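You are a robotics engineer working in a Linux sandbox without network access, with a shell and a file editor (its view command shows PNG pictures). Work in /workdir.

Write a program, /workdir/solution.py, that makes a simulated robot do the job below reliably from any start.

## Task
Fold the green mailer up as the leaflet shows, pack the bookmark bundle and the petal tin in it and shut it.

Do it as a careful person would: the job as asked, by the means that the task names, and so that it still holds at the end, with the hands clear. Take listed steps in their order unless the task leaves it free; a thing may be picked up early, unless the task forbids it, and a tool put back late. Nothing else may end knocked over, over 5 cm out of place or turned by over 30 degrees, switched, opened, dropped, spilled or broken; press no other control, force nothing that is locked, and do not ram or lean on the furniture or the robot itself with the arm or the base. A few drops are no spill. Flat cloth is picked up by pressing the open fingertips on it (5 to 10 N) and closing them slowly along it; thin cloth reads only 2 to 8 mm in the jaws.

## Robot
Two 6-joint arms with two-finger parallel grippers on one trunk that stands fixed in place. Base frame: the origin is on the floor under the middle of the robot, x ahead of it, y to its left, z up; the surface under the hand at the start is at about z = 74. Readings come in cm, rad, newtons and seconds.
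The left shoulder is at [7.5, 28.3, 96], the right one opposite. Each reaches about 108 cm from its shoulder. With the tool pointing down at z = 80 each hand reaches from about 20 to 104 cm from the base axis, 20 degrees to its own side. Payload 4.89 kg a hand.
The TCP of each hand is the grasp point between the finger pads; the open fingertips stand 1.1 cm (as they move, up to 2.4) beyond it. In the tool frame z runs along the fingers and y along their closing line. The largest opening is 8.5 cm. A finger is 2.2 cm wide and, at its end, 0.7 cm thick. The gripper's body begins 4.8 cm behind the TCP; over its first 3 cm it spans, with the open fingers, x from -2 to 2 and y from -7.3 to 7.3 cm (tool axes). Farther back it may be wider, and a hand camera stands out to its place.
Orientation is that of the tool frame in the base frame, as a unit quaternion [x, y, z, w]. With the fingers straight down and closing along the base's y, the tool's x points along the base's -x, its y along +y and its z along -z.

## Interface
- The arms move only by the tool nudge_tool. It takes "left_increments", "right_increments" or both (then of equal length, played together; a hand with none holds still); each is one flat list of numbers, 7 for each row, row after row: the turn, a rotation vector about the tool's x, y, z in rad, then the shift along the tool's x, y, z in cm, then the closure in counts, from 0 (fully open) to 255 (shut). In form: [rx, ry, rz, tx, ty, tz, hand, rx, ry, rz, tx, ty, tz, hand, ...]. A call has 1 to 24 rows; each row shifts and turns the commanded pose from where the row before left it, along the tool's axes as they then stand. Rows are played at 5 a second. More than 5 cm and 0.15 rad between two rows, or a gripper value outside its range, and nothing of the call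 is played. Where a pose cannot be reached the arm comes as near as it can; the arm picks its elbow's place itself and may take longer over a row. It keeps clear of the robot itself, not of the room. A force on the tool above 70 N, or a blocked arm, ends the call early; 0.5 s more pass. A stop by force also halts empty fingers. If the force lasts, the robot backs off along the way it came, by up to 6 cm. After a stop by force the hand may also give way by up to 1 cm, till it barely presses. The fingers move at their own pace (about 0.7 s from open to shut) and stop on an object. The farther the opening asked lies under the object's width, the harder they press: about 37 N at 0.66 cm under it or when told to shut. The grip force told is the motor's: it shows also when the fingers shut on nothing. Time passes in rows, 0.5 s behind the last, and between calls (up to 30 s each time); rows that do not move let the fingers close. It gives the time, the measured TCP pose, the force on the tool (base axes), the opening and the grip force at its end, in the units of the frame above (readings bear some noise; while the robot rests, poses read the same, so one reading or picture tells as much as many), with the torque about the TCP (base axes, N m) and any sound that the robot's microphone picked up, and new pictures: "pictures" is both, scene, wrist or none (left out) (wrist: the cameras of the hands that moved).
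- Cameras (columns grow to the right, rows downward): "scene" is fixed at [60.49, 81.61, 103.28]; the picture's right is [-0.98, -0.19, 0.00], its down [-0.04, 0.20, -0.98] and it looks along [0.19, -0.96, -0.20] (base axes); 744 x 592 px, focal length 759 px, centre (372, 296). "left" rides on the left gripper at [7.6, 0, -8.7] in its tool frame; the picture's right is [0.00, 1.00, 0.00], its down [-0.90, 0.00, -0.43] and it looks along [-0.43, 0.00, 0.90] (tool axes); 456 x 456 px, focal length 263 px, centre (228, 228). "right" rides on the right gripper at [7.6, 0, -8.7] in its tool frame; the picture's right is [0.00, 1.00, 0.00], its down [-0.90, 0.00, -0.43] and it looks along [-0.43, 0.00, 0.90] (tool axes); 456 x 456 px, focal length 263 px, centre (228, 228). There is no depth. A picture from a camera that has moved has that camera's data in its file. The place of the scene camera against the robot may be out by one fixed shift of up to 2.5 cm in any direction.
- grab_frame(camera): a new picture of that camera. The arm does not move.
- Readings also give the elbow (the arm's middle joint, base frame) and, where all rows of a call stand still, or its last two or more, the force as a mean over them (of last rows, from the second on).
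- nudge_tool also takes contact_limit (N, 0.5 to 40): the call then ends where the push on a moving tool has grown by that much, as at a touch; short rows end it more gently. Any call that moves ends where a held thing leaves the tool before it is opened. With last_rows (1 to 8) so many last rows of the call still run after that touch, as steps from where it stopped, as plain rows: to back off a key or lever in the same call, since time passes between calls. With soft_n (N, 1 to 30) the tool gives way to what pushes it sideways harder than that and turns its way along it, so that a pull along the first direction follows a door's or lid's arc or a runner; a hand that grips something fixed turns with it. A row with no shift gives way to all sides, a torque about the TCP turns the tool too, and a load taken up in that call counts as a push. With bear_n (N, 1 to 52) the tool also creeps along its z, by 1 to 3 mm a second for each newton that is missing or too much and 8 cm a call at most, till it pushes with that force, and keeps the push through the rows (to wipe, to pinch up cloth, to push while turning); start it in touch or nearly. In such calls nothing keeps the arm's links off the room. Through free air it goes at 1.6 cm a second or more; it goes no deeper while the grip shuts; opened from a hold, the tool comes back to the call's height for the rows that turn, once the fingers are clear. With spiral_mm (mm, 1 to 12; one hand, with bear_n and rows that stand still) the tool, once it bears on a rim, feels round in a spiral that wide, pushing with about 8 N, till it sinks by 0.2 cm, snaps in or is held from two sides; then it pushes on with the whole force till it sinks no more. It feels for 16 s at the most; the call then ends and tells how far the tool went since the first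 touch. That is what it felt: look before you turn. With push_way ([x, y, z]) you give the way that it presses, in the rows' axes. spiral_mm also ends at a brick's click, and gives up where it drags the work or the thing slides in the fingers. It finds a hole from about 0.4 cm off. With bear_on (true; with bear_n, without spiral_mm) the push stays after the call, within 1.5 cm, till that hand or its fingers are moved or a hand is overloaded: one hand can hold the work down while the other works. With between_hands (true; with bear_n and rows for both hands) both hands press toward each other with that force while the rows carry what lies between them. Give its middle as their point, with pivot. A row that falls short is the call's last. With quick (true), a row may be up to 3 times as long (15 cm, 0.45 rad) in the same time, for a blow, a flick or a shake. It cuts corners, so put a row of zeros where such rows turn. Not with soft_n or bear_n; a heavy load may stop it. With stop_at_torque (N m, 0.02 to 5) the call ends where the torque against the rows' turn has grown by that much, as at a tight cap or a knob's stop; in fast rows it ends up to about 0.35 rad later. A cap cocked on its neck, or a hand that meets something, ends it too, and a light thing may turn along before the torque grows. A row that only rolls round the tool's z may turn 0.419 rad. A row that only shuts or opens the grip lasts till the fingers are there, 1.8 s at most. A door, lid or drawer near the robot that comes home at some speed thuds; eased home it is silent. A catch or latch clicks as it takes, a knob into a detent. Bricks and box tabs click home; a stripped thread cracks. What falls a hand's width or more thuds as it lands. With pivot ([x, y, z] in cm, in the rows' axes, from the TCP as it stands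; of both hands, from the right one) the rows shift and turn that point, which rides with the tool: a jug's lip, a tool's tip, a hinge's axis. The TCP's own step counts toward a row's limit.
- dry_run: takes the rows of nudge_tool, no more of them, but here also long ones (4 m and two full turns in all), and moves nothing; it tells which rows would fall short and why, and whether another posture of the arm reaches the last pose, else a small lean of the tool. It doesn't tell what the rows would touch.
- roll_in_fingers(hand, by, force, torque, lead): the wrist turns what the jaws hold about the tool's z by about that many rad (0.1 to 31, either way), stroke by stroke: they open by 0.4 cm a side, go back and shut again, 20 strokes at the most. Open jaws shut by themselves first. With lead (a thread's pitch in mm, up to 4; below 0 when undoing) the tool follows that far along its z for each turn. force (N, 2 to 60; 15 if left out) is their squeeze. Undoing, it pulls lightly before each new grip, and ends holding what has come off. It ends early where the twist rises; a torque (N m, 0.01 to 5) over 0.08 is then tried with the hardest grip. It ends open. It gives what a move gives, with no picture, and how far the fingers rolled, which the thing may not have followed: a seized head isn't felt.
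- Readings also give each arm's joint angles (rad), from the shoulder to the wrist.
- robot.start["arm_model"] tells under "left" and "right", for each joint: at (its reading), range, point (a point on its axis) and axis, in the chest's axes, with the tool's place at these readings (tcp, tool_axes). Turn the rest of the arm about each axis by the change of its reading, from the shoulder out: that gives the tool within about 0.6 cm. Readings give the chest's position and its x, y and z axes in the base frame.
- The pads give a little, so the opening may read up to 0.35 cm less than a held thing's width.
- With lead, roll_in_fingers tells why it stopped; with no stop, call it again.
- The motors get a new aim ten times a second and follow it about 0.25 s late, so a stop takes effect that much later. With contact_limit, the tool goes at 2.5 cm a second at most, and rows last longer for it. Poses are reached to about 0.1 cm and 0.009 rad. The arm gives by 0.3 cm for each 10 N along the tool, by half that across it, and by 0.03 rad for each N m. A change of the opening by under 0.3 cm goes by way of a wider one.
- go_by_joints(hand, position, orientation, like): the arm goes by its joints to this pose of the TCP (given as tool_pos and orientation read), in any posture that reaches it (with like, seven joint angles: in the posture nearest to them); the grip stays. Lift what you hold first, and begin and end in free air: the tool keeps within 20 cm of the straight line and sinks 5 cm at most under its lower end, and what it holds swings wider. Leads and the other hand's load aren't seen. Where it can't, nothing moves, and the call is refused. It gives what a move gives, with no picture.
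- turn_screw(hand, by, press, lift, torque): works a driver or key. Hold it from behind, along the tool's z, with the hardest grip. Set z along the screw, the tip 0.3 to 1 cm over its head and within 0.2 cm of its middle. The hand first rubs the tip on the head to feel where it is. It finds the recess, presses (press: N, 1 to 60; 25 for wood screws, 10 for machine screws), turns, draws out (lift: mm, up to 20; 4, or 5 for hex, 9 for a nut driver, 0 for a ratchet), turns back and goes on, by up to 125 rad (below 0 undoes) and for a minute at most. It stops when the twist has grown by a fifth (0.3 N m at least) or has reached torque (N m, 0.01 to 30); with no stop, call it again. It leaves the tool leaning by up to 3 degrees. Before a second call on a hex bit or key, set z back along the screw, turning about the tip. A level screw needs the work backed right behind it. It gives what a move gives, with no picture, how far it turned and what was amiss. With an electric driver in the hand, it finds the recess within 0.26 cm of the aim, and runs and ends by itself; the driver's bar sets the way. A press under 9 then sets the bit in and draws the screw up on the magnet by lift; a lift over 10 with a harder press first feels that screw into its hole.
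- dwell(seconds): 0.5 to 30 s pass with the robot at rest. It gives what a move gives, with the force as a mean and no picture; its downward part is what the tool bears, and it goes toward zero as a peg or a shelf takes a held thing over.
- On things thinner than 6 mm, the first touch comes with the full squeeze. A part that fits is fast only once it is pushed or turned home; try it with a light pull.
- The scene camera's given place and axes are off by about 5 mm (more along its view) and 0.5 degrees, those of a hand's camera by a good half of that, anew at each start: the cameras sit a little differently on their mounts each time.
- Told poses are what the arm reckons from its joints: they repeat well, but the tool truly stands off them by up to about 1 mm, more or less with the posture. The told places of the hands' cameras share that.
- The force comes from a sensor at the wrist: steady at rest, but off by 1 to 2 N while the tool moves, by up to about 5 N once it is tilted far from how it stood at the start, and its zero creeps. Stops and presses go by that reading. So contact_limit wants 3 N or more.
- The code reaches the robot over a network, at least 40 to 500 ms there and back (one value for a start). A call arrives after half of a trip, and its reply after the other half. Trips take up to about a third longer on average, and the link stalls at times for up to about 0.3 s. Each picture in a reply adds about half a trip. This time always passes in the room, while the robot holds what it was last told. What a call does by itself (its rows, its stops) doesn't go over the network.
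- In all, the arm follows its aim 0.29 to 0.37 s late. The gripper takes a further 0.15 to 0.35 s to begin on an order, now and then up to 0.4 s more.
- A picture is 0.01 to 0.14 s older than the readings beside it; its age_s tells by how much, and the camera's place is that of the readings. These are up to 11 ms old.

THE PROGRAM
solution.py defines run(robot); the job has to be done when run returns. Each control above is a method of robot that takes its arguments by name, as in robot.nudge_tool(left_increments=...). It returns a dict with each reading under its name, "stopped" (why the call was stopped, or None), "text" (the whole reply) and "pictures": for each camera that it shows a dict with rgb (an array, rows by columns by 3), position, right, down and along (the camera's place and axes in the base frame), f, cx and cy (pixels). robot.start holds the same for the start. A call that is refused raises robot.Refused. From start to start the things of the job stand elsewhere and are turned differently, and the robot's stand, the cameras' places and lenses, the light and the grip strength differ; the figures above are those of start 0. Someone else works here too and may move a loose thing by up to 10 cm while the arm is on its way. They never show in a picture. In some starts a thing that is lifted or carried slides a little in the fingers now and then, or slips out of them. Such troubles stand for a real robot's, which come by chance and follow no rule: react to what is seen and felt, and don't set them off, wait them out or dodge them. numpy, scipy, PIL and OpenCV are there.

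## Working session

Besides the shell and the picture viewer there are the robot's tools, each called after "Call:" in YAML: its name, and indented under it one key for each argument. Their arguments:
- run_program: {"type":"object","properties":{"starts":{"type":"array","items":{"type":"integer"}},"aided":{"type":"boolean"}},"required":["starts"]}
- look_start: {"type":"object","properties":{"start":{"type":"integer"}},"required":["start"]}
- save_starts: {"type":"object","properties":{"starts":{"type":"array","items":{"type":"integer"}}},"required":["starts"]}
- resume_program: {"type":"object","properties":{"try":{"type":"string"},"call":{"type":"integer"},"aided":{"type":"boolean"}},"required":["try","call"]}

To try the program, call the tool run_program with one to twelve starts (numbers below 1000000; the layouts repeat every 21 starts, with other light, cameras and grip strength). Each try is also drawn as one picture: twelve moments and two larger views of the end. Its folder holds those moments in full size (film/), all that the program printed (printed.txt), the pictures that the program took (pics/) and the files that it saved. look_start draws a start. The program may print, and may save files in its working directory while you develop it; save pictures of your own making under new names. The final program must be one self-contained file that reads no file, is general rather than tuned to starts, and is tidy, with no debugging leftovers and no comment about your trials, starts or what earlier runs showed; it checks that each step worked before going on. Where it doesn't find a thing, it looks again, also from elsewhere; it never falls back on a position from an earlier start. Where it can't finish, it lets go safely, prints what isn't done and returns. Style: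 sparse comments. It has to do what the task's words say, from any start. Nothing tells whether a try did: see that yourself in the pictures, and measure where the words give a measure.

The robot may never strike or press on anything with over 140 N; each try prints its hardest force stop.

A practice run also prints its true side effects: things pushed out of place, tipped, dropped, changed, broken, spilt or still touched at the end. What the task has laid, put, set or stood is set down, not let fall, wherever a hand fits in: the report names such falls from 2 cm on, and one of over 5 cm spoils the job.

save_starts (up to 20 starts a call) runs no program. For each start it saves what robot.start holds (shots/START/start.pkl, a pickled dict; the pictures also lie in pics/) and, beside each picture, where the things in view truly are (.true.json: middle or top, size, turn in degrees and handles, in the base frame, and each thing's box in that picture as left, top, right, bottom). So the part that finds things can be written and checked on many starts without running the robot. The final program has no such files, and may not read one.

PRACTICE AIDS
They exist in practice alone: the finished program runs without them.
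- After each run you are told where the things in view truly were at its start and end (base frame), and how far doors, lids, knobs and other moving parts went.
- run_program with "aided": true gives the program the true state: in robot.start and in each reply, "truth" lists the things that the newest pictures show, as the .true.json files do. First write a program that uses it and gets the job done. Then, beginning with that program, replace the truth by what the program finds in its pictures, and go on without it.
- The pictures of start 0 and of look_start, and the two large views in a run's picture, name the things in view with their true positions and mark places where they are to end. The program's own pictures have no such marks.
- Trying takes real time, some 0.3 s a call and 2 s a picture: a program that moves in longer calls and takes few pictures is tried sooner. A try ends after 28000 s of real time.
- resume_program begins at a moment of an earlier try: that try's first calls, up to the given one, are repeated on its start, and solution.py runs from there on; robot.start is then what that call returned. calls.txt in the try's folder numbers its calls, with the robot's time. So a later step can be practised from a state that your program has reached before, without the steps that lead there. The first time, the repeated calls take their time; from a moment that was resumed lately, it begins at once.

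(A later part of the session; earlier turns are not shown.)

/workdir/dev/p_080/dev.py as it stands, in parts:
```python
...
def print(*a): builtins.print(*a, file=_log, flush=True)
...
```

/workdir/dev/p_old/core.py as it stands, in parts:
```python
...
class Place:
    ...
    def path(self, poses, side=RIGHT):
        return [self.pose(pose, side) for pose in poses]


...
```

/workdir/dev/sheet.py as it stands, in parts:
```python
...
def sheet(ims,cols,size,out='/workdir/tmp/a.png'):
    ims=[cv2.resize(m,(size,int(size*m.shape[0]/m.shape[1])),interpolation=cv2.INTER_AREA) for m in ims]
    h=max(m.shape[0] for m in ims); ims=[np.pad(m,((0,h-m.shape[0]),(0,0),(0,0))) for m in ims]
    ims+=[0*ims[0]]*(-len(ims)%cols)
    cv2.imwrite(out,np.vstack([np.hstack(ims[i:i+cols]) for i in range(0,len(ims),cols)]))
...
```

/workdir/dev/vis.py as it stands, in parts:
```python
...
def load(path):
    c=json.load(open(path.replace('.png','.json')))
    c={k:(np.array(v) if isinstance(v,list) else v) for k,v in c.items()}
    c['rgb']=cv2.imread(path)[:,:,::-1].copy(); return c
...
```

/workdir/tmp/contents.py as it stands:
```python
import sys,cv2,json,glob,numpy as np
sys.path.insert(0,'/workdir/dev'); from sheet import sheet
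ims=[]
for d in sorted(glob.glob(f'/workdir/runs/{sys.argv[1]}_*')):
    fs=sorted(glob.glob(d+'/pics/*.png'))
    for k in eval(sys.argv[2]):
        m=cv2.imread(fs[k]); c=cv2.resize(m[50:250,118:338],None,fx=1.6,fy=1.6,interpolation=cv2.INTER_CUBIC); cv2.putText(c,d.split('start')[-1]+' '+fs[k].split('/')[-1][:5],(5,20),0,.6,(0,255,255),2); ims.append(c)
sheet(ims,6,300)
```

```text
truly, parts that move: green mailer left inner wall turns from 90 (shut) to 0 (open) degrees: 0 at the start, 0 to 109.1 on the way, 86.9 at the end; green mailer tuck flap turns from 90 (shut) to 0 (open) degrees: -0 at the start, -0 to 106.8 on the way, 84.2 at the end; green mailer left wall top turns from 90 (shut) to 0 (open) degrees: 0 at the start, 0 to 98.1 on the way, 92.4 at the end; green mailer left outer wall turns from 90 (shut) to 0 (open) degrees: -0 at the start, -0.3 to 90.4 on the way, 89.5 at the end; green mailer left front ear turns from 90 (shut) to 0 (open) degrees: -0 at the start, -4 to 165.6 on the way, 89.4 at the end; green mailer left lid wing turns from 90 (shut) to 0 (open) degrees: 0 at the start, 0 to 172 on the way, 91.1 at the end; green mailer lid turns from 90 (shut) to 0 (open) degrees: -0 at the start, -5.9 to 94.2 on the way, 94.2 at the end; green mailer left back ear turns from 90 (shut) to 0 (open) degrees: 0 at the start, -3.4 to 165.4 on the way, 89.5 at the end

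start 280: the program ran to its end; ended at 762 s after 273 calls; force stops 0; side effects: none; picture: runs/081_start280/film.png
truly, at the start (base frame, cm): green mailer middle [68.3, -41.4, 74.1], turned -98.0 degrees; bookmark bundle middle [95.6, -26.6, 74.8], turned 56.0 degrees; green mailer inside top [68.7, -41.4, 74.3], turned -98.0 degrees; petal tin middle [41.5, -60.0, 74.9], turned -129.0 degrees; green mailer right front ear middle [58.4, -51.6, 74.1], turned to -0.0 degrees (shut 90.0, open 0.0); green mailer front wall middle [59.8, -40.2, 74.1], turned to 0.0 degrees (shut 90.0, open 0.0); green mailer right wall top middle [66.1, -56.7, 74.1], turned to 0.0 degrees (shut 90.0, open 0.0); green mailer right outer wall middle [66.6, -53.5, 74.1], turned to -0.0 degrees (shut 90.0, open 0.0); green mailer right inner wall middle [65.7, -59.9, 74.1], turned to 0.0 degrees (shut 90.0, open 0.0); green mailer left front ear middle [61.5, -28.9, 74.1], turned to -0.0 degrees (shut 90.0, open 0.0)
truly, at the end (base frame, cm): green mailer middle [68.8, -31.8, 74.1], turned -81.0 degrees; green mailer lid middle [69.4, -31.7, 80.0], turned to 93.9 degrees (shut 90.0, open 0.0); green mailer tuck flap middle [63.8, -32.6, 77.5], turned to 84.6 degrees (shut 90.0, open 0.0); green mailer right wall top middle [70.3, -40.7, 80.0], turned to 89.9 degrees (shut 90.0, open 0.0); green mailer left wall top middle [67.4, -22.8, 79.9], turned to 91.7 degrees (shut 90.0, open 0.0); green mailer front wall middle [63.1, -32.7, 77.0], turned to 86.2 degrees (shut 90.0, open 0.0); green mailer right lid wing middle [70.6, -39.8, 77.8], turned to 89.6 degrees (shut 90.0, open 0.0); green mailer left lid wing middle [68.0, -23.5, 77.8], turned to 88.8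 degrees (shut 90.0, open 0.0); green mailer right inner wall middle [70.2, -40.3, 77.1], turned to 89.4 degrees (shut 90.0, open 0.0); green mailer left front ear middle [64.1, -23.4, 77.1], turned to 89.5 degrees (shut 90.0, open 0.0); green mailer left inner wall middle [67.5, -23.2, 77.1], turned to 87.6 degrees (shut 90.0, open 0.0); green mailer back wall middle [74.6, -30.8, 77.1], turned to 85.8 degrees (shut 90.0, open 0.0); green mailer right outer wall middle [70.3, -41.0, 77.1], turned to 89.5 degrees (shut 90.0, open 0.0); green mailer left outer wall middle [67.3, -22.5, 77.1], turned to 89.5 degrees (shut 90.0, open 0.0)
truly, parts that move: green mailer right front ear turns from 90 (shut) to 0 (open) degrees: -0 at the start, -2 to 162.5 on the way, 89.5 at the end; green mailer front wall turns from 90 (shut) to 0 (open) degrees: 0 at the start, 0 to 135.4 on the way, 86.2 at the end; green mailer right wall top turns from 90 (shut) to 0 (open) degrees: 0 at the start, 0 to 95.5 on the way, 89.9 at the end; green mailer right outer wall turns from 90 (shut) to 0 (open) degrees: -0 at the start, -0 to 90.4 on the way, 89.5 at the end; green mailer right inner wall turns from 90 (shut) to 0 (open) degrees: 0 at the start, 0 to 108.8 on the way, 89.4 at the end; green mailer left front ear turns from 90 (shut) to 0 (open) degrees: -0 at the start, -2 to 163 on the way, 89.5 at the end; green mailer left inner wall turns from 90 (shut) to 0 (open) degrees: 0 at the start, 0 to 107.3 on the way, 87.6 at the end; green mailer left wall top turns from 90 (shut) to 0 (open) degrees: 0 at the start, -0.1 to 95.5 on the way, 91.7 at the end

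start 285: the program ran to its end; ended at 763 s after 270 calls; force stops 0; side effects: none; picture: runs/081_start285/film.png
truly, at the start (base frame, cm): green mailer middle [84.5, -5.1, 74.1], turned 123.0 degrees; bookmark bundle middle [81.2, 28.7, 74.8], turned -153.0 degrees; green mailer inside top [84.1, -5.3, 74.3], turned 123.0 degrees; petal tin middle [79.5, -47.3, 74.9], turned -95.0 degrees; green mailer left lid wing middle [75.9, -23.1, 74.1], turned to 0.0 degrees (shut 90.0, open 0.0); green mailer tuck flap middle [63.6, -18.8, 74.1], turned to -0.0 degrees (shut 90.0, open 0.0); green mailer lid middle [70.3, -14.4, 74.1], turned to -0.0 degrees (shut 90.0, open 0.0); green mailer left back ear middle [83.8, -19.3, 74.1], turned to 0.0 degrees (shut 90.0, open 0.0); green mailer right inner wall middle [74.2, 10.5, 74.1], turned to 0.0 degrees (shut 90.0, open 0.0); green mailer back wall middle [77.3, -9.8, 74.1], turned to -0.0 degrees (shut 90.0, open 0.0); green mailer right wall top middle [75.9, 7.9, 74.1], turned to 0.0 degrees (shut 90.0, open 0.0); green mailer right lid wing middle [64.5, -5.8, 74.1], turned to 0.0 degrees (shut 90.0, open 0.0); green mailer right back ear middle [71.1, -0.1, 74.1], turned to 0.0 degrees (shut 90.0, open 0.0); green mailer right outer wall middle [77.7, 5.2, 74.1], turned to -0.0 degrees (shut 90.0, open 0.0); green mailer left outer wall middle [91.2, -15.3, 74.1], turned to -0.0 degrees (shut 90.0, open 0.0); green mailer left wall top middle [93.0, -18.0, 74.1], turned to 0.0 degrees (shut 90.0, open 0.0)
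truly, at the end (base frame, cm): green mailer middle [75.2, 6.4, 74.1], turned -90.0 degrees; green mailer lid middle [75.6, 6.4, 79.9], turned to 93.3 degrees (shut 90.0, open 0.0); green mailer right wall top middle [75.1, -2.7, 80.0], turned to 88.1 degrees (shut 90.0, open 0.0); green mailer left wall top middle [75.2, 15.4, 79.9], turned to 91.2 degrees (shut 90.0, open 0.0); green mailer tuck flap middle [69.9, 6.4, 77.3], turned to 85.4 degrees (shut 90.0, open 0.0); green mailer front wall middle [69.3, 6.4, 77.0], turned to 85.1 degrees (shut 90.0, open 0.0); green mailer right lid wing middle [75.5, -1.9, 77.8], turned to 88.9 degrees (shut 90.0, open 0.0); green mailer left lid wing middle [75.6, 14.5, 77.8], turned to 90.7 degrees (shut 90.0, open 0.0); green mailer right front ear middle [71.7, -2.6, 77.1], turned to 89.4 degrees (shut 90.0, open 0.0); green mailer left front ear middle [71.8, 15.4, 77.1], turned to 89.4 degrees (shut 90.0, open 0.0); green mailer right inner wall middle [75.1, -2.3, 77.1], turned to 91.2 degrees (shut 90.0, open 0.0); green mailer left inner wall middle [75.2, 15.0, 77.1], turned to 88.1 degrees (shut 90.0, open 0.0); green mailer back wall middle [80.9, 6.3, 77.1], turned to 87.3 degrees (shut 90.0, open 0.0); green mailer right outer wall middle [75.1, -3.0, 77.1], turned to 89.5 degrees (shut 90.0, open 0.0); green mailer left outer wall middle [75.2, 15.7, 77.1], turned to 89.5 degrees (shut 90.0, open 0.0)
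truly, parts that move: green mailer left lid wing turns from 90 (shut) to 0 (open) degrees: 0 at the start, 0 to 172 on the way, 90.7 at the end; green mailer tuck flap turns from 90 (shut) to 0 (open) degrees: -0 at the start, -0 to 105.6 on the way, 85.4 at the end; green mailer lid turns from 90 (shut) to 0 (open) degrees: -0 at the start, -5 to 93.3 on the way, 93.3 at the end; green mailer left back ear turns from 90 (shut) to 0 (open) degrees: 0 at the start, -2 to 164.1 on the way, 89.5 at the end; green mailer right inner wall turns from 90 (shut) to 0 (open) degrees: 0 at the start, 0 to 109.1 on the way, 91.2 at the end; green mailer back wall turns from 90 (shut) to 0 (open) degrees: -0 at the start, -0.1 to 135.7 on the way, 87.3 at the end; green mailer right wall top turns from 90 (shut) to 0 (open) degrees: 0 at the start, -0.1 to 97.5 on the way, 88.1 at the end; green mailer right lid wing turns from 90 (shut) to 0 (open) degrees: 0 at the start, 0 to 171.1 on the way, 88.9 at the end

start 286: the program ran to its end; ended at 675 s after 240 calls; force stops 0; side effects: none; picture: runs/081_start286/film.png
truly, at the start (base frame, cm): green mailer middle [76.0, -11.6, 74.1], turned -50.0 degrees; bookmark bundle middle [73.3, 18.9, 74.8], turned 1.0 degrees; green mailer inside top [76.3, -11.3, 74.3], turned -50.0 degrees; petal tin middle [72.4, -46.0, 74.9], turned -90.0 degrees; green mailer left inner wall middle [64.1, 2.7, 74.1], turned to 0.0 degrees (shut 90.0, open 0.0); green mailer left wall top middle [66.1, 0.3, 74.1], turned to 0.0 degrees (shut 90.0, open 0.0); green mailer left outer wall middle [68.2, -2.2, 74.1], turned to -0.0 degrees (shut 90.0, open 0.0); green mailer left back ear middle [75.1, 2.6, 74.1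], turned to 0.0 degrees (shut 90.0, open 0.0); green mailer left lid wing middle [82.5, 7.2, 74.1], turned to 0.0 degrees (shut 90.0, open 0.0); green mailer left front ear middle [62.2, -8.2, 74.1], turned to -0.0 degrees (shut 90.0, open 0.0); green mailer back wall middle [82.6, -6.1, 74.1], turned to -0.0 degrees (shut 90.0, open 0.0)
truly, at the end (base frame, cm): green mailer middle [69.6, 6.5, 74.1], turned -87.0 degrees; green mailer lid middle [69.8, 6.5, 80.0], turned to 89.9 degrees (shut 90.0, open 0.0); green mailer tuck flap middle [64.2, 6.3, 77.5], turned to 88.8 degrees (shut 90.0, open 0.0); green mailer left wall top middle [69.1, 15.5, 79.9], turned to 92.1 degrees (shut 90.0, open 0.0); green mailer right wall top middle [70.1, -2.5, 80.0], turned to 90.5 degrees (shut 90.0, open 0.0); green mailer front wall middle [63.7, 6.2, 77.0], turned to 84.6 degrees (shut 90.0, open 0.0); green mailer left lid wing middle [69.2, 14.7, 77.9], turned to 89.7 degrees (shut 90.0, open 0.0); green mailer right lid wing middle [70.1, -1.7, 77.9], turned to 89.6 degrees (shut 90.0, open 0.0); green mailer left front ear middle [65.7, 15.4, 77.1], turned to 89.4 degrees (shut 90.0, open 0.0); green mailer right front ear middle [66.6, -2.6, 77.1], turned to 89.4 degrees (shut 90.0, open 0.0); green mailer right inner wall middle [70.0, -2.1, 77.1], turned to 88.8 degrees (shut 90.0, open 0.0); green mailer left inner wall middle [69.1, 15.2, 77.1], turned to 87.2 degrees (shut 90.0, open 0.0); green mailer back wall middle [75.2, 6.8, 77.1], turned to 89.7 degrees (shut 90.0, open 0.0); green mailer left outer wall middle [69.1, 15.9, 77.1], turned to 89.5 degrees (shut 90.0, open 0.0); green mailer right outer wall middle [70.1, -2.8, 77.1], turned to 89.5 degrees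 (shut 90.0, open 0.0)
truly, parts that move: green mailer left inner wall turns from 90 (shut) to 0 (open) degrees: 0 at the start, 0 to 109.3 on the way, 87.2 at the end; green mailer left wall top turns from 90 (shut) to 0 (open) degrees: 0 at the start, 0 to 98.1 on the way, 92.1 at the end; green mailer left outer wall turns from 90 (shut) to 0 (open) degrees: -0 at the start, -0 to 90.3 on the way, 89.5 at the end; green mailer left back ear turns from 90 (shut) to 0 (open) degrees: 0 at the start, -2.6 to 163.9 on the way, 89.5 at the end; green mailer left lid wing turns from 90 (shut) to 0 (open) degrees: 0 at the start, 0 to 172 on the way, 89.7 at the end; green mailer left front ear turns from 90 (shut) to 0 (open) degrees: -0 at the start, -1.5 to 166.3 on the way, 89.4 at the end; green mailer back wall turns from 90 (shut) to 0 (open) degrees: -0 at the start, -0 to 136.2 on the way, 89.7 at the end; green mailer front wall turns from 90 (shut) to 0 (open) degrees: 0 at the start, 0 to 135.1 on the way, 84.6 at the end

start 288: the program ran to its end; ended at 705 s after 243 calls; force stops 0; side effects: none; picture: runs/081_start288/film.png
truly, at the start (base frame, cm): green mailer middle [75.3, -9.8, 74.1], turned -105.0 degrees; bookmark bundle middle [91.4, 16.8, 74.8], turned -65.0 degrees; green mailer inside top [75.7, -9.9, 74.3], turned -105.0 degrees; petal tin middle [89.2, -32.2, 74.9], turned 56.0 degrees; green mailer right inner wall middle [70.4, -27.8, 74.1], turned to 0.0 degrees (shut 90.0, open 0.0); green mailer right wall top middle [71.3, -24.7, 74.1], turned to 0.0 degrees (shut 90.0, open 0.0); green mailer right outer wall middle [72.1, -21.6, 74.1], turned to -0.0 degrees (shut 90.0, open 0.0); green mailer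 right front ear middle [64.2, -18.6, 74.1], turned to -0.0 degrees (shut 90.0, open 0.0); green mailer right back ear middle [80.4, -23.0, 74.1], turned to 0.0 degrees (shut 90.0, open 0.0); green mailer left front ear middle [70.3, 3.5, 74.1], turned to -0.0 degrees (shut 90.0, open 0.0); green mailer left inner wall middle [80.3, 8.3, 74.1], turned to 0.0 degrees (shut 90.0, open 0.0); green mailer front wall middle [67.1, -7.5, 74.1], turned to 0.0 degrees (shut 90.0, open 0.0); green mailer left wall top middle [79.4, 5.2, 74.1], turned to 0.0 degrees (shut 90.0, open 0.0); green mailer left outer wall middle [78.6, 2.1, 74.1], turned to -0.0 degrees (shut 90.0, open 0.0); green mailer right lid wing middle [89.1, -24.2, 74.1], turned to 0.0 degrees (shut 90.0, open 0.0); green mailer back wall middle [83.6, -12.0, 74.1], turned to -0.0 degrees (shut 90.0, open 0.0)
truly, at the end (base frame, cm): green mailer middle [68.8, 6.8, 74.1], turned -89.0 degrees; green mailer lid middle [69.5, 6.8, 79.9], turned to 94.7 degrees (shut 90.0, open 0.0); green mailer tuck flap middle [63.7, 6.7, 77.4], turned to 83.5 degrees (shut 90.0, open 0.0); green mailer right wall top middle [69.0, -2.2, 79.9], turned to 90.7 degrees (shut 90.0, open 0.0); green mailer left wall top middle [68.7, 15.8, 79.9], turned to 91.4 degrees (shut 90.0, open 0.0); green mailer front wall middle [62.9, 6.7, 77.0], turned to 84.8 degrees (shut 90.0, open 0.0); green mailer right lid wing middle [69.5, -1.4, 77.8], turned to 89.3 degrees (shut 90.0, open 0.0); green mailer left lid wing middle [69.3, 15.0, 77.8], turned to 89.9 degrees (shut 90.0, open 0.0); green mailer right front ear middle [65.6, -2.3, 77.1], turned to 89.4 degrees (shut 90.0, open 0.0); green mailer left front ear middle [65.3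, 15.8, 77.1], turned to 89.4 degrees (shut 90.0, open 0.0); green mailer right inner wall middle [69.0, -1.8, 77.1], turned to 88.6 degrees (shut 90.0, open 0.0); green mailer left inner wall middle [68.7, 15.4, 77.1], turned to 87.9 degrees (shut 90.0, open 0.0); green mailer back wall middle [74.7, 6.9, 77.1], turned to 85.1 degrees (shut 90.0, open 0.0); green mailer right outer wall middle [69.0, -2.6, 77.1], turned to 89.5 degrees (shut 90.0, open 0.0); green mailer left outer wall middle [68.7, 16.2, 77.1], turned to 89.5 degrees (shut 90.0, open 0.0); green mailer left back ear middle [72.1, 15.9, 77.1], turned to 89.4 degrees (shut 90.0, open 0.0)
truly, parts that move: green mailer right inner wall turns from 90 (shut) to 0 (open) degrees: 0 at the start, 0 to 109.3 on the way, 88.6 at the end; green mailer right wall top turns from 90 (shut) to 0 (open) degrees: 0 at the start, 0 to 97.7 on the way, 90.7 at the end; green mailer right outer wall turns from 90 (shut) to 0 (open) degrees: -0 at the start, -0 to 90.4 on the way, 89.5 at the end; green mailer right front ear turns from 90 (shut) to 0 (open) degrees: -0 at the start, -1.8 to 163.9 on the way, 89.4 at the end; green mailer right back ear turns from 90 (shut) to 0 (open) degrees: 0 at the start, -1.7 to 161.3 on the way, 89.4 at the end; green mailer left front ear turns from 90 (shut) to 0 (open) degrees: -0 at the start, -1.8 to 163.6 on the way, 89.4 at the end; green mailer left inner wall turns from 90 (shut) to 0 (open) degrees: 0 at the start, 0 to 110 on the way, 87.9 at the end; green mailer front wall turns from 90 (shut) to 0 (open) degrees: 0 at the start, 0 to 135.5 on the way, 84.8 at the end

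start 289: the program ran to its end; ended at 965 s after 318 calls; force stops 0; side effects: none; picture: runs/081_start289/film.png
truly, at the start (base frame, cm): green mailer middle [79.9, -8.3, 74.1], turned 151.0 degrees; bookmark bundle middle [90.5, 26.9, 74.8], turned 2.0 degrees; green mailer inside top [79.7, -8.6, 74.3], turned 151.0 degrees; petal tin middle [102.5, -30.6, 74.9], turned 178.0 degrees; green mailer tuck flap middle [67.8, -30.1, 74.1], turned to -0.0 degrees (shut 90.0, open 0.0); green mailer lid middle [71.7, -23.1, 74.1], turned to -0.0 degrees (shut 90.0, open 0.0); green mailer right lid wing middle [62.6, -18.2, 74.1], turned to 0.0 degrees (shut 90.0, open 0.0); green mailer left lid wing middle [80.7, -28.2, 74.1], turned to 0.0 degrees (shut 90.0, open 0.0); green mailer back wall middle [75.8, -15.8, 74.1], turned to -0.0 degrees (shut 90.0, open 0.0); green mailer right back ear middle [65.8, -10.1, 74.1], turned to 0.0 degrees (shut 90.0, open 0.0); green mailer left back ear middle [85.9, -21.2, 74.1], turned to 0.0 degrees (shut 90.0, open 0.0); green mailer right inner wall middle [63.6, 0.7, 74.1], turned to -0.0 degrees (shut 90.0, open 0.0); green mailer right front ear middle [73.9, 4.6, 74.1], turned to -0.0 degrees (shut 90.0, open 0.0); green mailer right wall top middle [66.3, -0.8, 74.1], turned to -0.0 degrees (shut 90.0, open 0.0); green mailer right outer wall middle [69.2, -2.4, 74.1], turned to -0.0 degrees (shut 90.0, open 0.0); green mailer left outer wall middle [90.6, -14.2, 74.1], turned to -0.0 degrees (shut 90.0, open 0.0)
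truly, at the end (base frame, cm): green mailer middle [73.6, 7.1, 74.1], turned -88.0 degrees; green mailer lid middle [74.3, 7.1, 80.0], turned to 94.5 degrees (shut 90.0, open 0.0); green mailer tuck flap middle [68.5, 6.9, 77.6], turned to 83.4 degrees (shut 90.0, open 0.0); green mailer left wall top middle [73.3, 16.1, 79.9], turned to 91.4 degrees (shut 90.0, open 0.0); green mailer right wall top middle [74.0, -2.0, 80.0], turned to 89.6 degrees (shut 90.0, open 0.0); green mailer front wall middle [67.7, 6.8, 77.0], turned to 84.7 degrees (shut 90.0, open 0.0); green mailer left lid wing middle [73.9, 15.3, 77.9], turned to 90.2 degrees (shut 90.0, open 0.0); green mailer right lid wing middle [74.5, -1.1, 77.9], turned to 89.3 degrees (shut 90.0, open 0.0); green mailer left front ear middle [69.8, 15.9, 77.1], turned to 89.4 degrees (shut 90.0, open 0.0); green mailer right front ear middle [70.5, -2.1, 77.1], turned to 89.4 degrees (shut 90.0, open 0.0); green mailer left inner wall middle [73.3, 15.7, 77.1], turned to 87.9 degrees (shut 90.0, open 0.0); green mailer right inner wall middle [73.9, -1.6, 77.1], turned to 89.7 degrees (shut 90.0, open 0.0); green mailer back wall middle [79.5, 7.3, 77.1], turned to 84.4 degrees (shut 90.0, open 0.0); green mailer left outer wall middle [73.3, 16.4, 77.1], turned to 89.5 degrees (shut 90.0, open 0.0); green mailer right outer wall middle [74.0, -2.3, 77.1], turned to 89.5 degrees (shut 90.0, open 0.0)
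truly, parts that move: green mailer tuck flap turns from 90 (shut) to 0 (open) degrees: -0 at the start, -0 to 107.9 on the way, 83.4 at the end; green mailer lid turns from 90 (shut) to 0 (open) degrees: -0 at the start, -5.4 to 94.5 on the way, 94.5 at the end; green mailer right lid wing turns from 90 (shut) to 0 (open) degrees: 0 at the start, 0 to 170.6 on the way, 89.3 at the end; green mailer left lid wing turns from 90 (shut) to 0 (open) degrees: 0 at the start, 0 to 171.9 on the way, 90.2 at the end; green mailer back wall turns from 90 (shut) to 0 (open) degrees: -0 at the start, -0.1 to 135.6 on the way, 84.4 at the end; green mailer right back ear turns from 90 (shut) to 0 (open) degrees: 0 at the start, -1.7 to 161.8 on the way, 89.4 at the end; green mailer left back ear turns from 90 (shut) to 0 (open) degrees: 0 at the start, -1.7 to 160.3 on the way, 89.5 at the end; green mailer right inner wall turns from 90 (shut) to 0 (open) degrees: -0 at the start, -0.1 to 108.6 on the way, 89.7 at the end

start 293: the program ran to its end; ended at 667 s after 237 calls; force stops 0; side effects: none; picture: runs/081_start293/film.png
truly, at the start (base frame, cm): green mailer middle [77.3, -6.6, 74.1], turned -49.0 degrees; bookmark bundle middle [82.7, 24.0, 74.8], turned 104.0 degrees; green mailer inside top [77.6, -6.3, 74.3], turned -49.0 degrees; petal tin middle [68.8, -42.7, 74.9], turned 23.0 degrees; green mailer front wall middle [70.8, -12.2, 74.1], turned to 0.0 degrees (shut 90.0, open 0.0); green mailer left inner wall middle [64.9, 7.5, 74.1], turned to 0.0 degrees (shut 90.0, open 0.0); green mailer right front ear middle [78.5, -20.8, 74.1], turned to -0.0 degrees (shut 90.0, open 0.0); green mailer left wall top middle [67.0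, 5.1, 74.1], turned to 0.0 degrees (shut 90.0, open 0.0); green mailer left front ear middle [63.4, -3.5, 74.1], turned to -0.0 degrees (shut 90.0, open 0.0); green mailer left outer wall middle [69.2, 2.6, 74.1], turned to -0.0 degrees (shut 90.0, open 0.0); green mailer left back ear middle [76.0, 7.6, 74.1], turned to 0.0 degrees (shut 90.0, open 0.0); green mailer right outer wall middle [85.3, -15.8, 74.1], turned to -0.0 degrees (shut 90.0, open 0.0); green mailer right wall top middle [87.5, -18.2, 74.1], turned to 0.0 degrees (shut 90.0, open 0.0)
truly, at the end (base frame, cm): green mailer middle [68.2, 6.8, 74.1], turned -89.0 degrees; green mailer lid middle [68.9, 6.8, 79.9], turned to 95.6 degrees (shut 90.0, open 0.0); green mailer right wall top middle [68.4, -2.2, 80.0], turned to 87.8 degrees (shut 90.0, open 0.0); green mailer tuck flap middle [63.1, 6.7, 77.3], turned to 82.9 degrees (shut 90.0, open 0.0); green mailer left wall top middle [68.0, 15.8, 80.0], turned to 90.1 degrees (shut 90.0, open 0.0); green mailer front wall middle [62.4, 6.7, 77.0], turned to 86.1 degrees (shut 90.0, open 0.0); green mailer right lid wing middle [69.0, -1.4, 77.8], turned to 89.7 degrees (shut 90.0, open 0.0); green mailer left lid wing middle [68.6, 15.0, 77.8], turned to 89.7 degrees (shut 90.0, open 0.0); green mailer right front ear middle [65.0, -2.3, 77.1], turned to 89.5 degrees (shut 90.0, open 0.0); green mailer left front ear middle [64.6, 15.7, 77.1], turned to 89.5 degrees (shut 90.0, open 0.0); green mailer right inner wall middle [68.4, -1.8, 77.1], turned to 91.5 degrees (shut 90.0, open 0.0); green mailer left inner wall middle [68.0, 15.4, 77.1], turned to 89.2 degrees (shut 90.0, open 0.0); green mailer back wall middle [74.1, 6.9, 77.1], turned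 to 84.9 degrees (shut 90.0, open 0.0); green mailer right outer wall middle [68.4, -2.5, 77.1], turned to 89.5 degrees (shut 90.0, open 0.0); green mailer left outer wall middle [68.0, 16.2, 77.1], turned to 89.5 degrees (shut 90.0, open 0.0); green mailer left back ear middle [71.4, 15.9, 77.1], turned to 89.4 degrees (shut 90.0, open 0.0)
truly, parts that move: green mailer front wall turns from 90 (shut) to 0 (open) degrees: 0 at the start, 0 to 135.3 on the way, 86.1 at the end; green mailer left inner wall turns from 90 (shut) to 0 (open) degrees: 0 at the start, 0 to 109 on the way, 89.2 at the end; green mailer right front ear turns from 90 (shut) to 0 (open) degrees: -0 at the start, -1.8 to 159.9 on the way, 89.5 at the end; green mailer left wall top turns from 90 (shut) to 0 (open) degrees: 0 at the start, 0 to 93.4 on the way, 90.1 at the end; green mailer left front ear turns from 90 (shut) to 0 (open) degrees: -0 at the start, -1.8 to 165.2 on the way, 89.5 at the end; green mailer left outer wall turns from 90 (shut) to 0 (open) degrees: -0 at the start, -0 to 90.3 on the way, 89.5 at the end; green mailer left back ear turns from 90 (shut) to 0 (open) degrees: 0 at the start, -2.5 to 161.6 on the way, 89.4 at the end; green mailer right outer wall turns from 90 (shut) to 0 (open) degrees: -0 at the start, -0 to 90.4 on the way, 89.5 at the end

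start 301: the program ran to its end; ended at 830 s after 272 calls; force stops 0; side effects: none; picture: runs/081_start301/film.png
truly, at the start (base frame, cm): green mailer middle [68.3, -41.4, 74.1], turned -98.0 degrees; bookmark bundle middle [95.6, -26.6, 74.8], turned 56.0 degrees; green mailer inside top [68.7, -41.4, 74.3], turned -98.0 degrees; petal tin middle [41.5, -60.0, 74.9], turned -129.0 degrees; green mailer right front ear middle [58.4, -51.6, 74.1], turned to -0.0 degrees (shut 90.0, open 0.0); green mailer front wall middle [59.8, -40.2, 74.1], turned to 0.0 degrees (shut 90.0, open 0.0); green mailer left inner wall middle [70.8, -22.9, 74.1], turned to 0.0 degrees (shut 90.0, open 0.0); green mailer left front ear middle [61.5, -28.9, 74.1], turned to -0.0 degrees (shut 90.0, open 0.0); green mailer right outer wall middle [66.6, -53.5, 74.1], turned to -0.0 degrees (shut 90.0, open 0.0); green mailer left wall top middle [70.4, -26.0, 74.1], turned to 0.0 degrees (shut 90.0, open 0.0); green mailer right wall top middle [66.1, -56.7, 74.1], turned to 0.0 degrees (shut 90.0, open 0.0); green mailer right inner wall middle [65.7, -59.9, 74.1], turned to 0.0 degrees (shut 90.0, open 0.0); green mailer left outer wall middle [69.9, -29.3, 74.1], turned to -0.0 degrees (shut 90.0, open 0.0)
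truly, at the end (base frame, cm): green mailer middle [68.9, -30.1, 74.1], turned -80.0 degrees; green mailer lid middle [69.4, -30.0, 80.0], turned to 92.9 degrees (shut 90.0, open 0.0); green mailer tuck flap middle [63.8, -31.0, 77.5], turned to 85.5 degrees (shut 90.0, open 0.0); green mailer left wall top middle [67.4, -21.2, 80.0], turned to 86.3 degrees (shut 90.0, open 0.0); green mailer right wall top middle [70.4, -39.0, 80.0], turned to 85.1 degrees (shut 90.0, open 0.0); green mailer front wall middle [63.1, -31.1, 77.0], turned to 85.6 degrees (shut 90.0, open 0.0); green mailer left lid wing middle [67.9, -22.0, 77.9], turned to 90.6 degrees (shut 90.0, open 0.0); green mailer right lid wing middle [70.7, -38.1, 77.9], turned to 90.3 degrees (shut 90.0, open 0.0); green mailer left front ear middle [64.1, -21.8, 77.1], turned to 89.4 degrees (shut 90.0, open 0.0); green mailer right front ear middle [67.1, -39.5, 77.1], turned to 89.5 degrees (shut 90.0, open 0.0); green mailer left inner wall middle [67.5, -21.6, 77.1], turned to 93.0 degrees (shut 90.0, open 0.0); green mailer right inner wall middle [70.4, -38.6, 77.2], turned to 94.2 degrees (shut 90.0, open 0.0); green mailer back wall middle [74.7, -29.1, 77.1], turned to 86.4 degrees (shut 90.0, open 0.0); green mailer left outer wall middle [67.3, -20.9, 77.1], turned to 89.5 degrees (shut 90.0, open 0.0); green mailer right outer wall middle [70.5, -39.3, 77.1], turned to 89.5 degrees (shut 90.0, open 0.0); green mailer left back ear middle [70.7, -20.6, 77.1], turned to 89.5 degrees (shut 90.0, open 0.0)
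truly, parts that move: green mailer right front ear turns from 90 (shut) to 0 (open) degrees: -0 at the start, -2.5 to 163.6 on the way, 89.5 at the end; green mailer front wall turns from 90 (shut) to 0 (open) degrees: 0 at the start, 0 to 135.8 on the way, 85.6 at the end; green mailer left inner wall turns from 90 (shut) to 0 (open) degrees: 0 at the start, 0 to 110.1 on the way, 93 at the end; green mailer left front ear turns from 90 (shut) to 0 (open) degrees: -0 at the start, -2.5 to 167 on the way, 89.4 at the end; green mailer right outer wall turns from 90 (shut) to 0 (open) degrees: -0 at the start, -0 to 90.4 on the way, 89.5 at the end; green mailer left wall top turns from 90 (shut) to 0 (open) degrees: 0 at the start, 0 to 90.2 on the way, 86.3 at the end; green mailer right wall top turns from 90 (shut) to 0 (open) degrees: 0 at the start, 0 to 88.6 on the way, 85.1 at the end; green mailer right inner wall turns from 90 (shut) to 0 (open) degrees: 0 at the start, 0 to 109.3 on the way, 94.2 at the end
```

```bash
cd /workdir; cat runs/081_*/printed.txt | head; python3 tmp/contents.py 081 "(-4,-1)"; cmp solution.py runs/081_start301/solution.py && cmp solution.py runs/080_start273/solution.py && echo same; grep -n -E 'open\(|pickle|json|truth|print\(|import ' solution.py; grep -c '#' solution.py; grep -n '#' solution.py
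```

```text
same
2:import itertools
3:import re
5:import cv2
6:import numpy as np
7:from scipy import ndimage
8:from scipy.spatial.transform import Rotation
1510:            print(f"Gave up: {trouble}. Not done: {'; '.join(what for what, _ in steps[i:])}.")
10
707:# The poses below are the right hand's, in the mailer's frame. The left hand's are their mirror images.
917:    # Moving
968:    # Looking
1033:    # Handling the things to pack
1129:    # Sliding the flat blank
1178:        # One row for each place keeps the hands in step.
1201:    # Folding the box
1387:    # Packing
1423:    # Shutting
1480:        else:  # A lid that has sprung back is limp, and the push on its tuck drives the back wall out.
```

View /workdir/tmp/a.png

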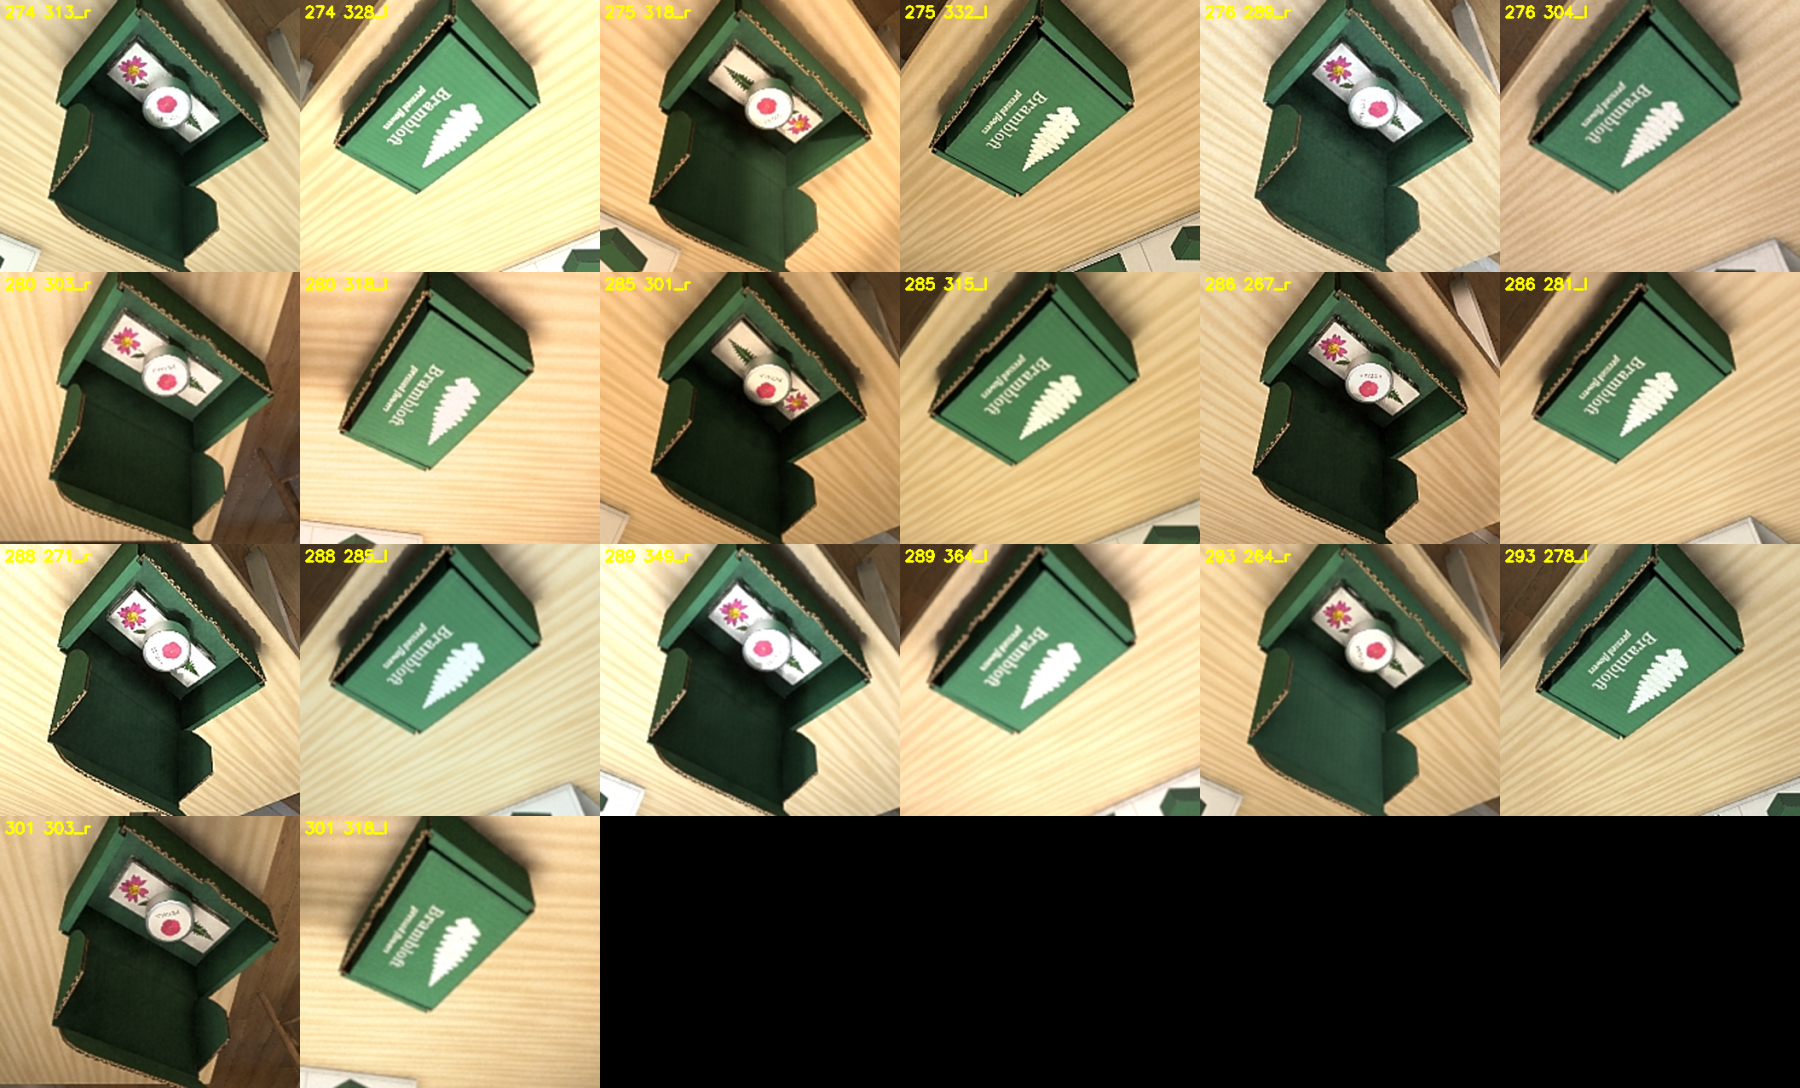

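```bash
cd /workdir; python3 - <<'E'
import glob,json,numpy as np
for d in sorted(glob.glob('runs/08[01]_*')):
    s=''; prev=None
    for f in sorted(glob.glob(d+'/pics/*.json')):
        if 'true' in f: continue
        j=json.load(open(f)); n=int(f.split('/')[-1][:3]); z=j['position'][2]-74
        if n==0: continue
        cam=f.split('_')[-1][0]
        if cam=='s': continue
        s+=('' if prev==n-1 else ' ')+(cam.upper() if z<27.5 else cam); prev=n
    print(d[-3:],s)
E
```

```text
273  rl L L rl r l r r r l l l rl rl r l rl rl rl r rl rl L rl R rl rl rl
277  rl rl L L rl rl r l r r r l l l rl rl rl rl rl rl r rl r rl rl L rl R R rl rl rl
278  rl L L R R rl r l r r r l l l rl rl rl rl rl rl r rl r rl rl L rl R rl rl rl
279  rl L L rl rl rl rl r r r l l l rl rl rl rl rl rl r rl rl L rl R rl rl rl
281  rl L L rl rl r r r l l l rl rl rl rl rl rl r rl rl L rl R rl rl rl
282  rl L L rl rl r r r l l l rl rl rl rl rl rl r rl r rl rl L L L rl R rl rl rl
283  rl L L rl rl r r r l l l rl rl rl rl rl rl r r l rl L rl r rl rl rl
284  rl L L L rl rl r r r l l l rl rl rl rl rl rl r rl r rl rl L rl R rl rl rl
287  rl rl L L R r rl rl r r r l l l rl rl rl rl rl rl r rl rl L rl R r r rl rl rl
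290  rl rl L L rl rl r r r l l l rl rl rl rl rl rl r rl rl L rl R R rl rl rl
291  rl L L R R rl rl r r r l l l rl rl rl rl rl rl r rl rl L rl R rl r l rl
292  rl L L R r rl r l r r r l l l rl rl rl rl rl rl r rl r rl rl L rl R rl rl rl
274  rl L L rl rl rl rl r r r l l l rl r l rl rl rl rl r rl r rl rl L rl R rl rl rl
275  rl L L L rl rl r l rl r r r l l l rl rl rl rl rl rl r rl r rl rl L rl R rl rl rl
276  rl L L rl rl rl r r r l l l rl rl rl rl rl rl r rl rl L rl r r r rl rl rl
280  rl rl rl rl R R R rl rl r r r l l l rl rl rl rl rl rl rl r rl rl rl R rl R rl rl rl
285  rl L L L L rl rl rl rl r r r l l l rl rl rl rl rl rl r rl rl L rl R rl rl rl
286  rl L L rl rl r r r l l l rl rl rl rl rl rl r rl rl L rl R rl rl rl
288  rl L L L rl r l r r r l l l rl rl rl rl rl rl r rl rl L rl R rl rl rl
289  rl rl L L rl rl rl rl r r r l l l rl rl rl rl rl rl r rl r rl r rl rl L rl R R rl rl rl
293  rl L L rl r l r r r l l l rl rl rl rl rl rl r rl rl L rl R rl rl rl
301  rl rl rl rl R R R rl r l r r r l l l rl rl rl rl rl rl rl r rl rl rl R rl r rl rl rl
```

```bash
cd /workdir; python3 - <<'E'
import glob,json,cv2,sys
sys.path.insert(0,'dev'); from sheet import sheet
ims=[]
for d,ks in (('080_start282',(-12,-11,-10)),('080_start287',(-9,-8,-7)),('081_start276',(-9,-8,-7)),('080_start277',(-8,-7)),('080_start290',(-8,-7)),('081_start289',(-8,-7))):
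    fs=[f for f in sorted(glob.glob(f'runs/{d}/pics/*.png'))]
    for k in ks:
        j=json.load(open(fs[k][:-3]+'json')); m=cv2.imread(fs[k])[:330]
        cv2.putText(m,'%s %s %.0f,%.0f'%(d[-3:],fs[k].split('/')[-1][:5],*j['position'][:2]),(5,320),0,.9,(0,255,255),2); ims.append(m)
sheet(ims,5,300)
E
```

```text
(no output)
```

View /workdir/tmp/a.png

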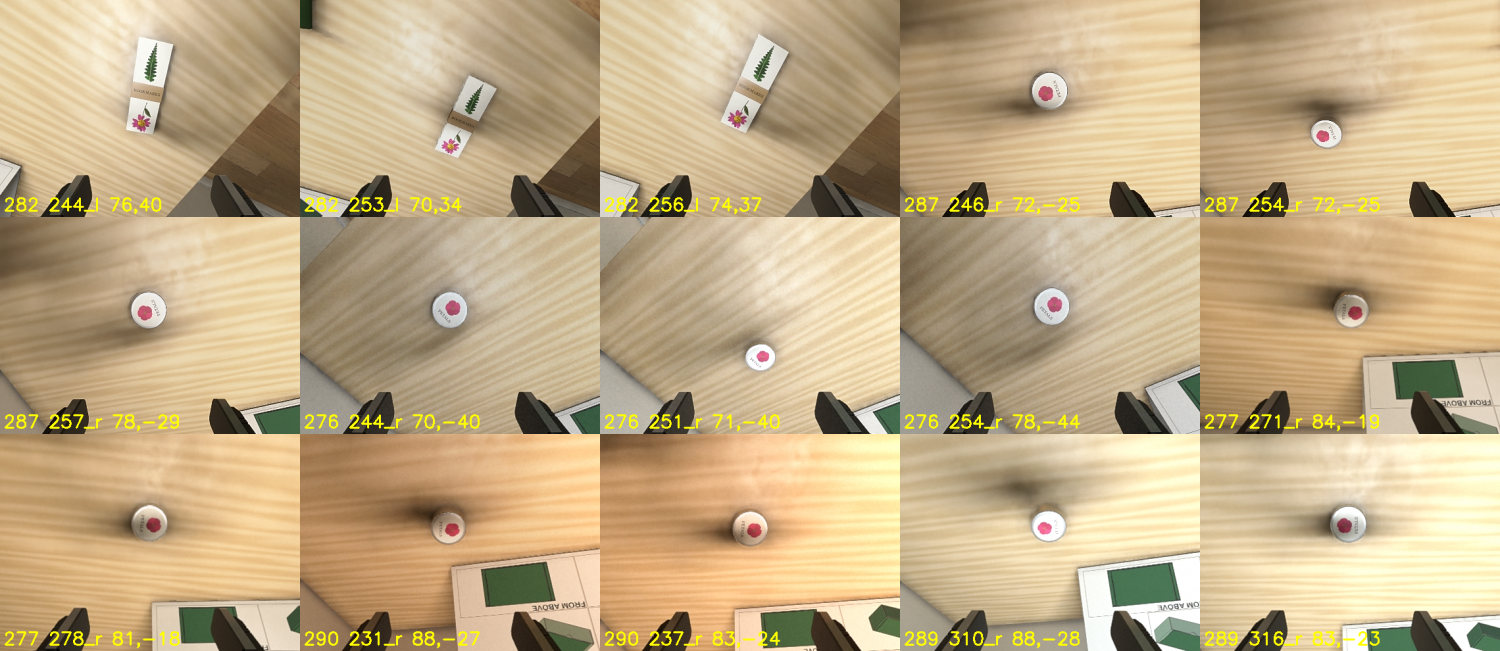

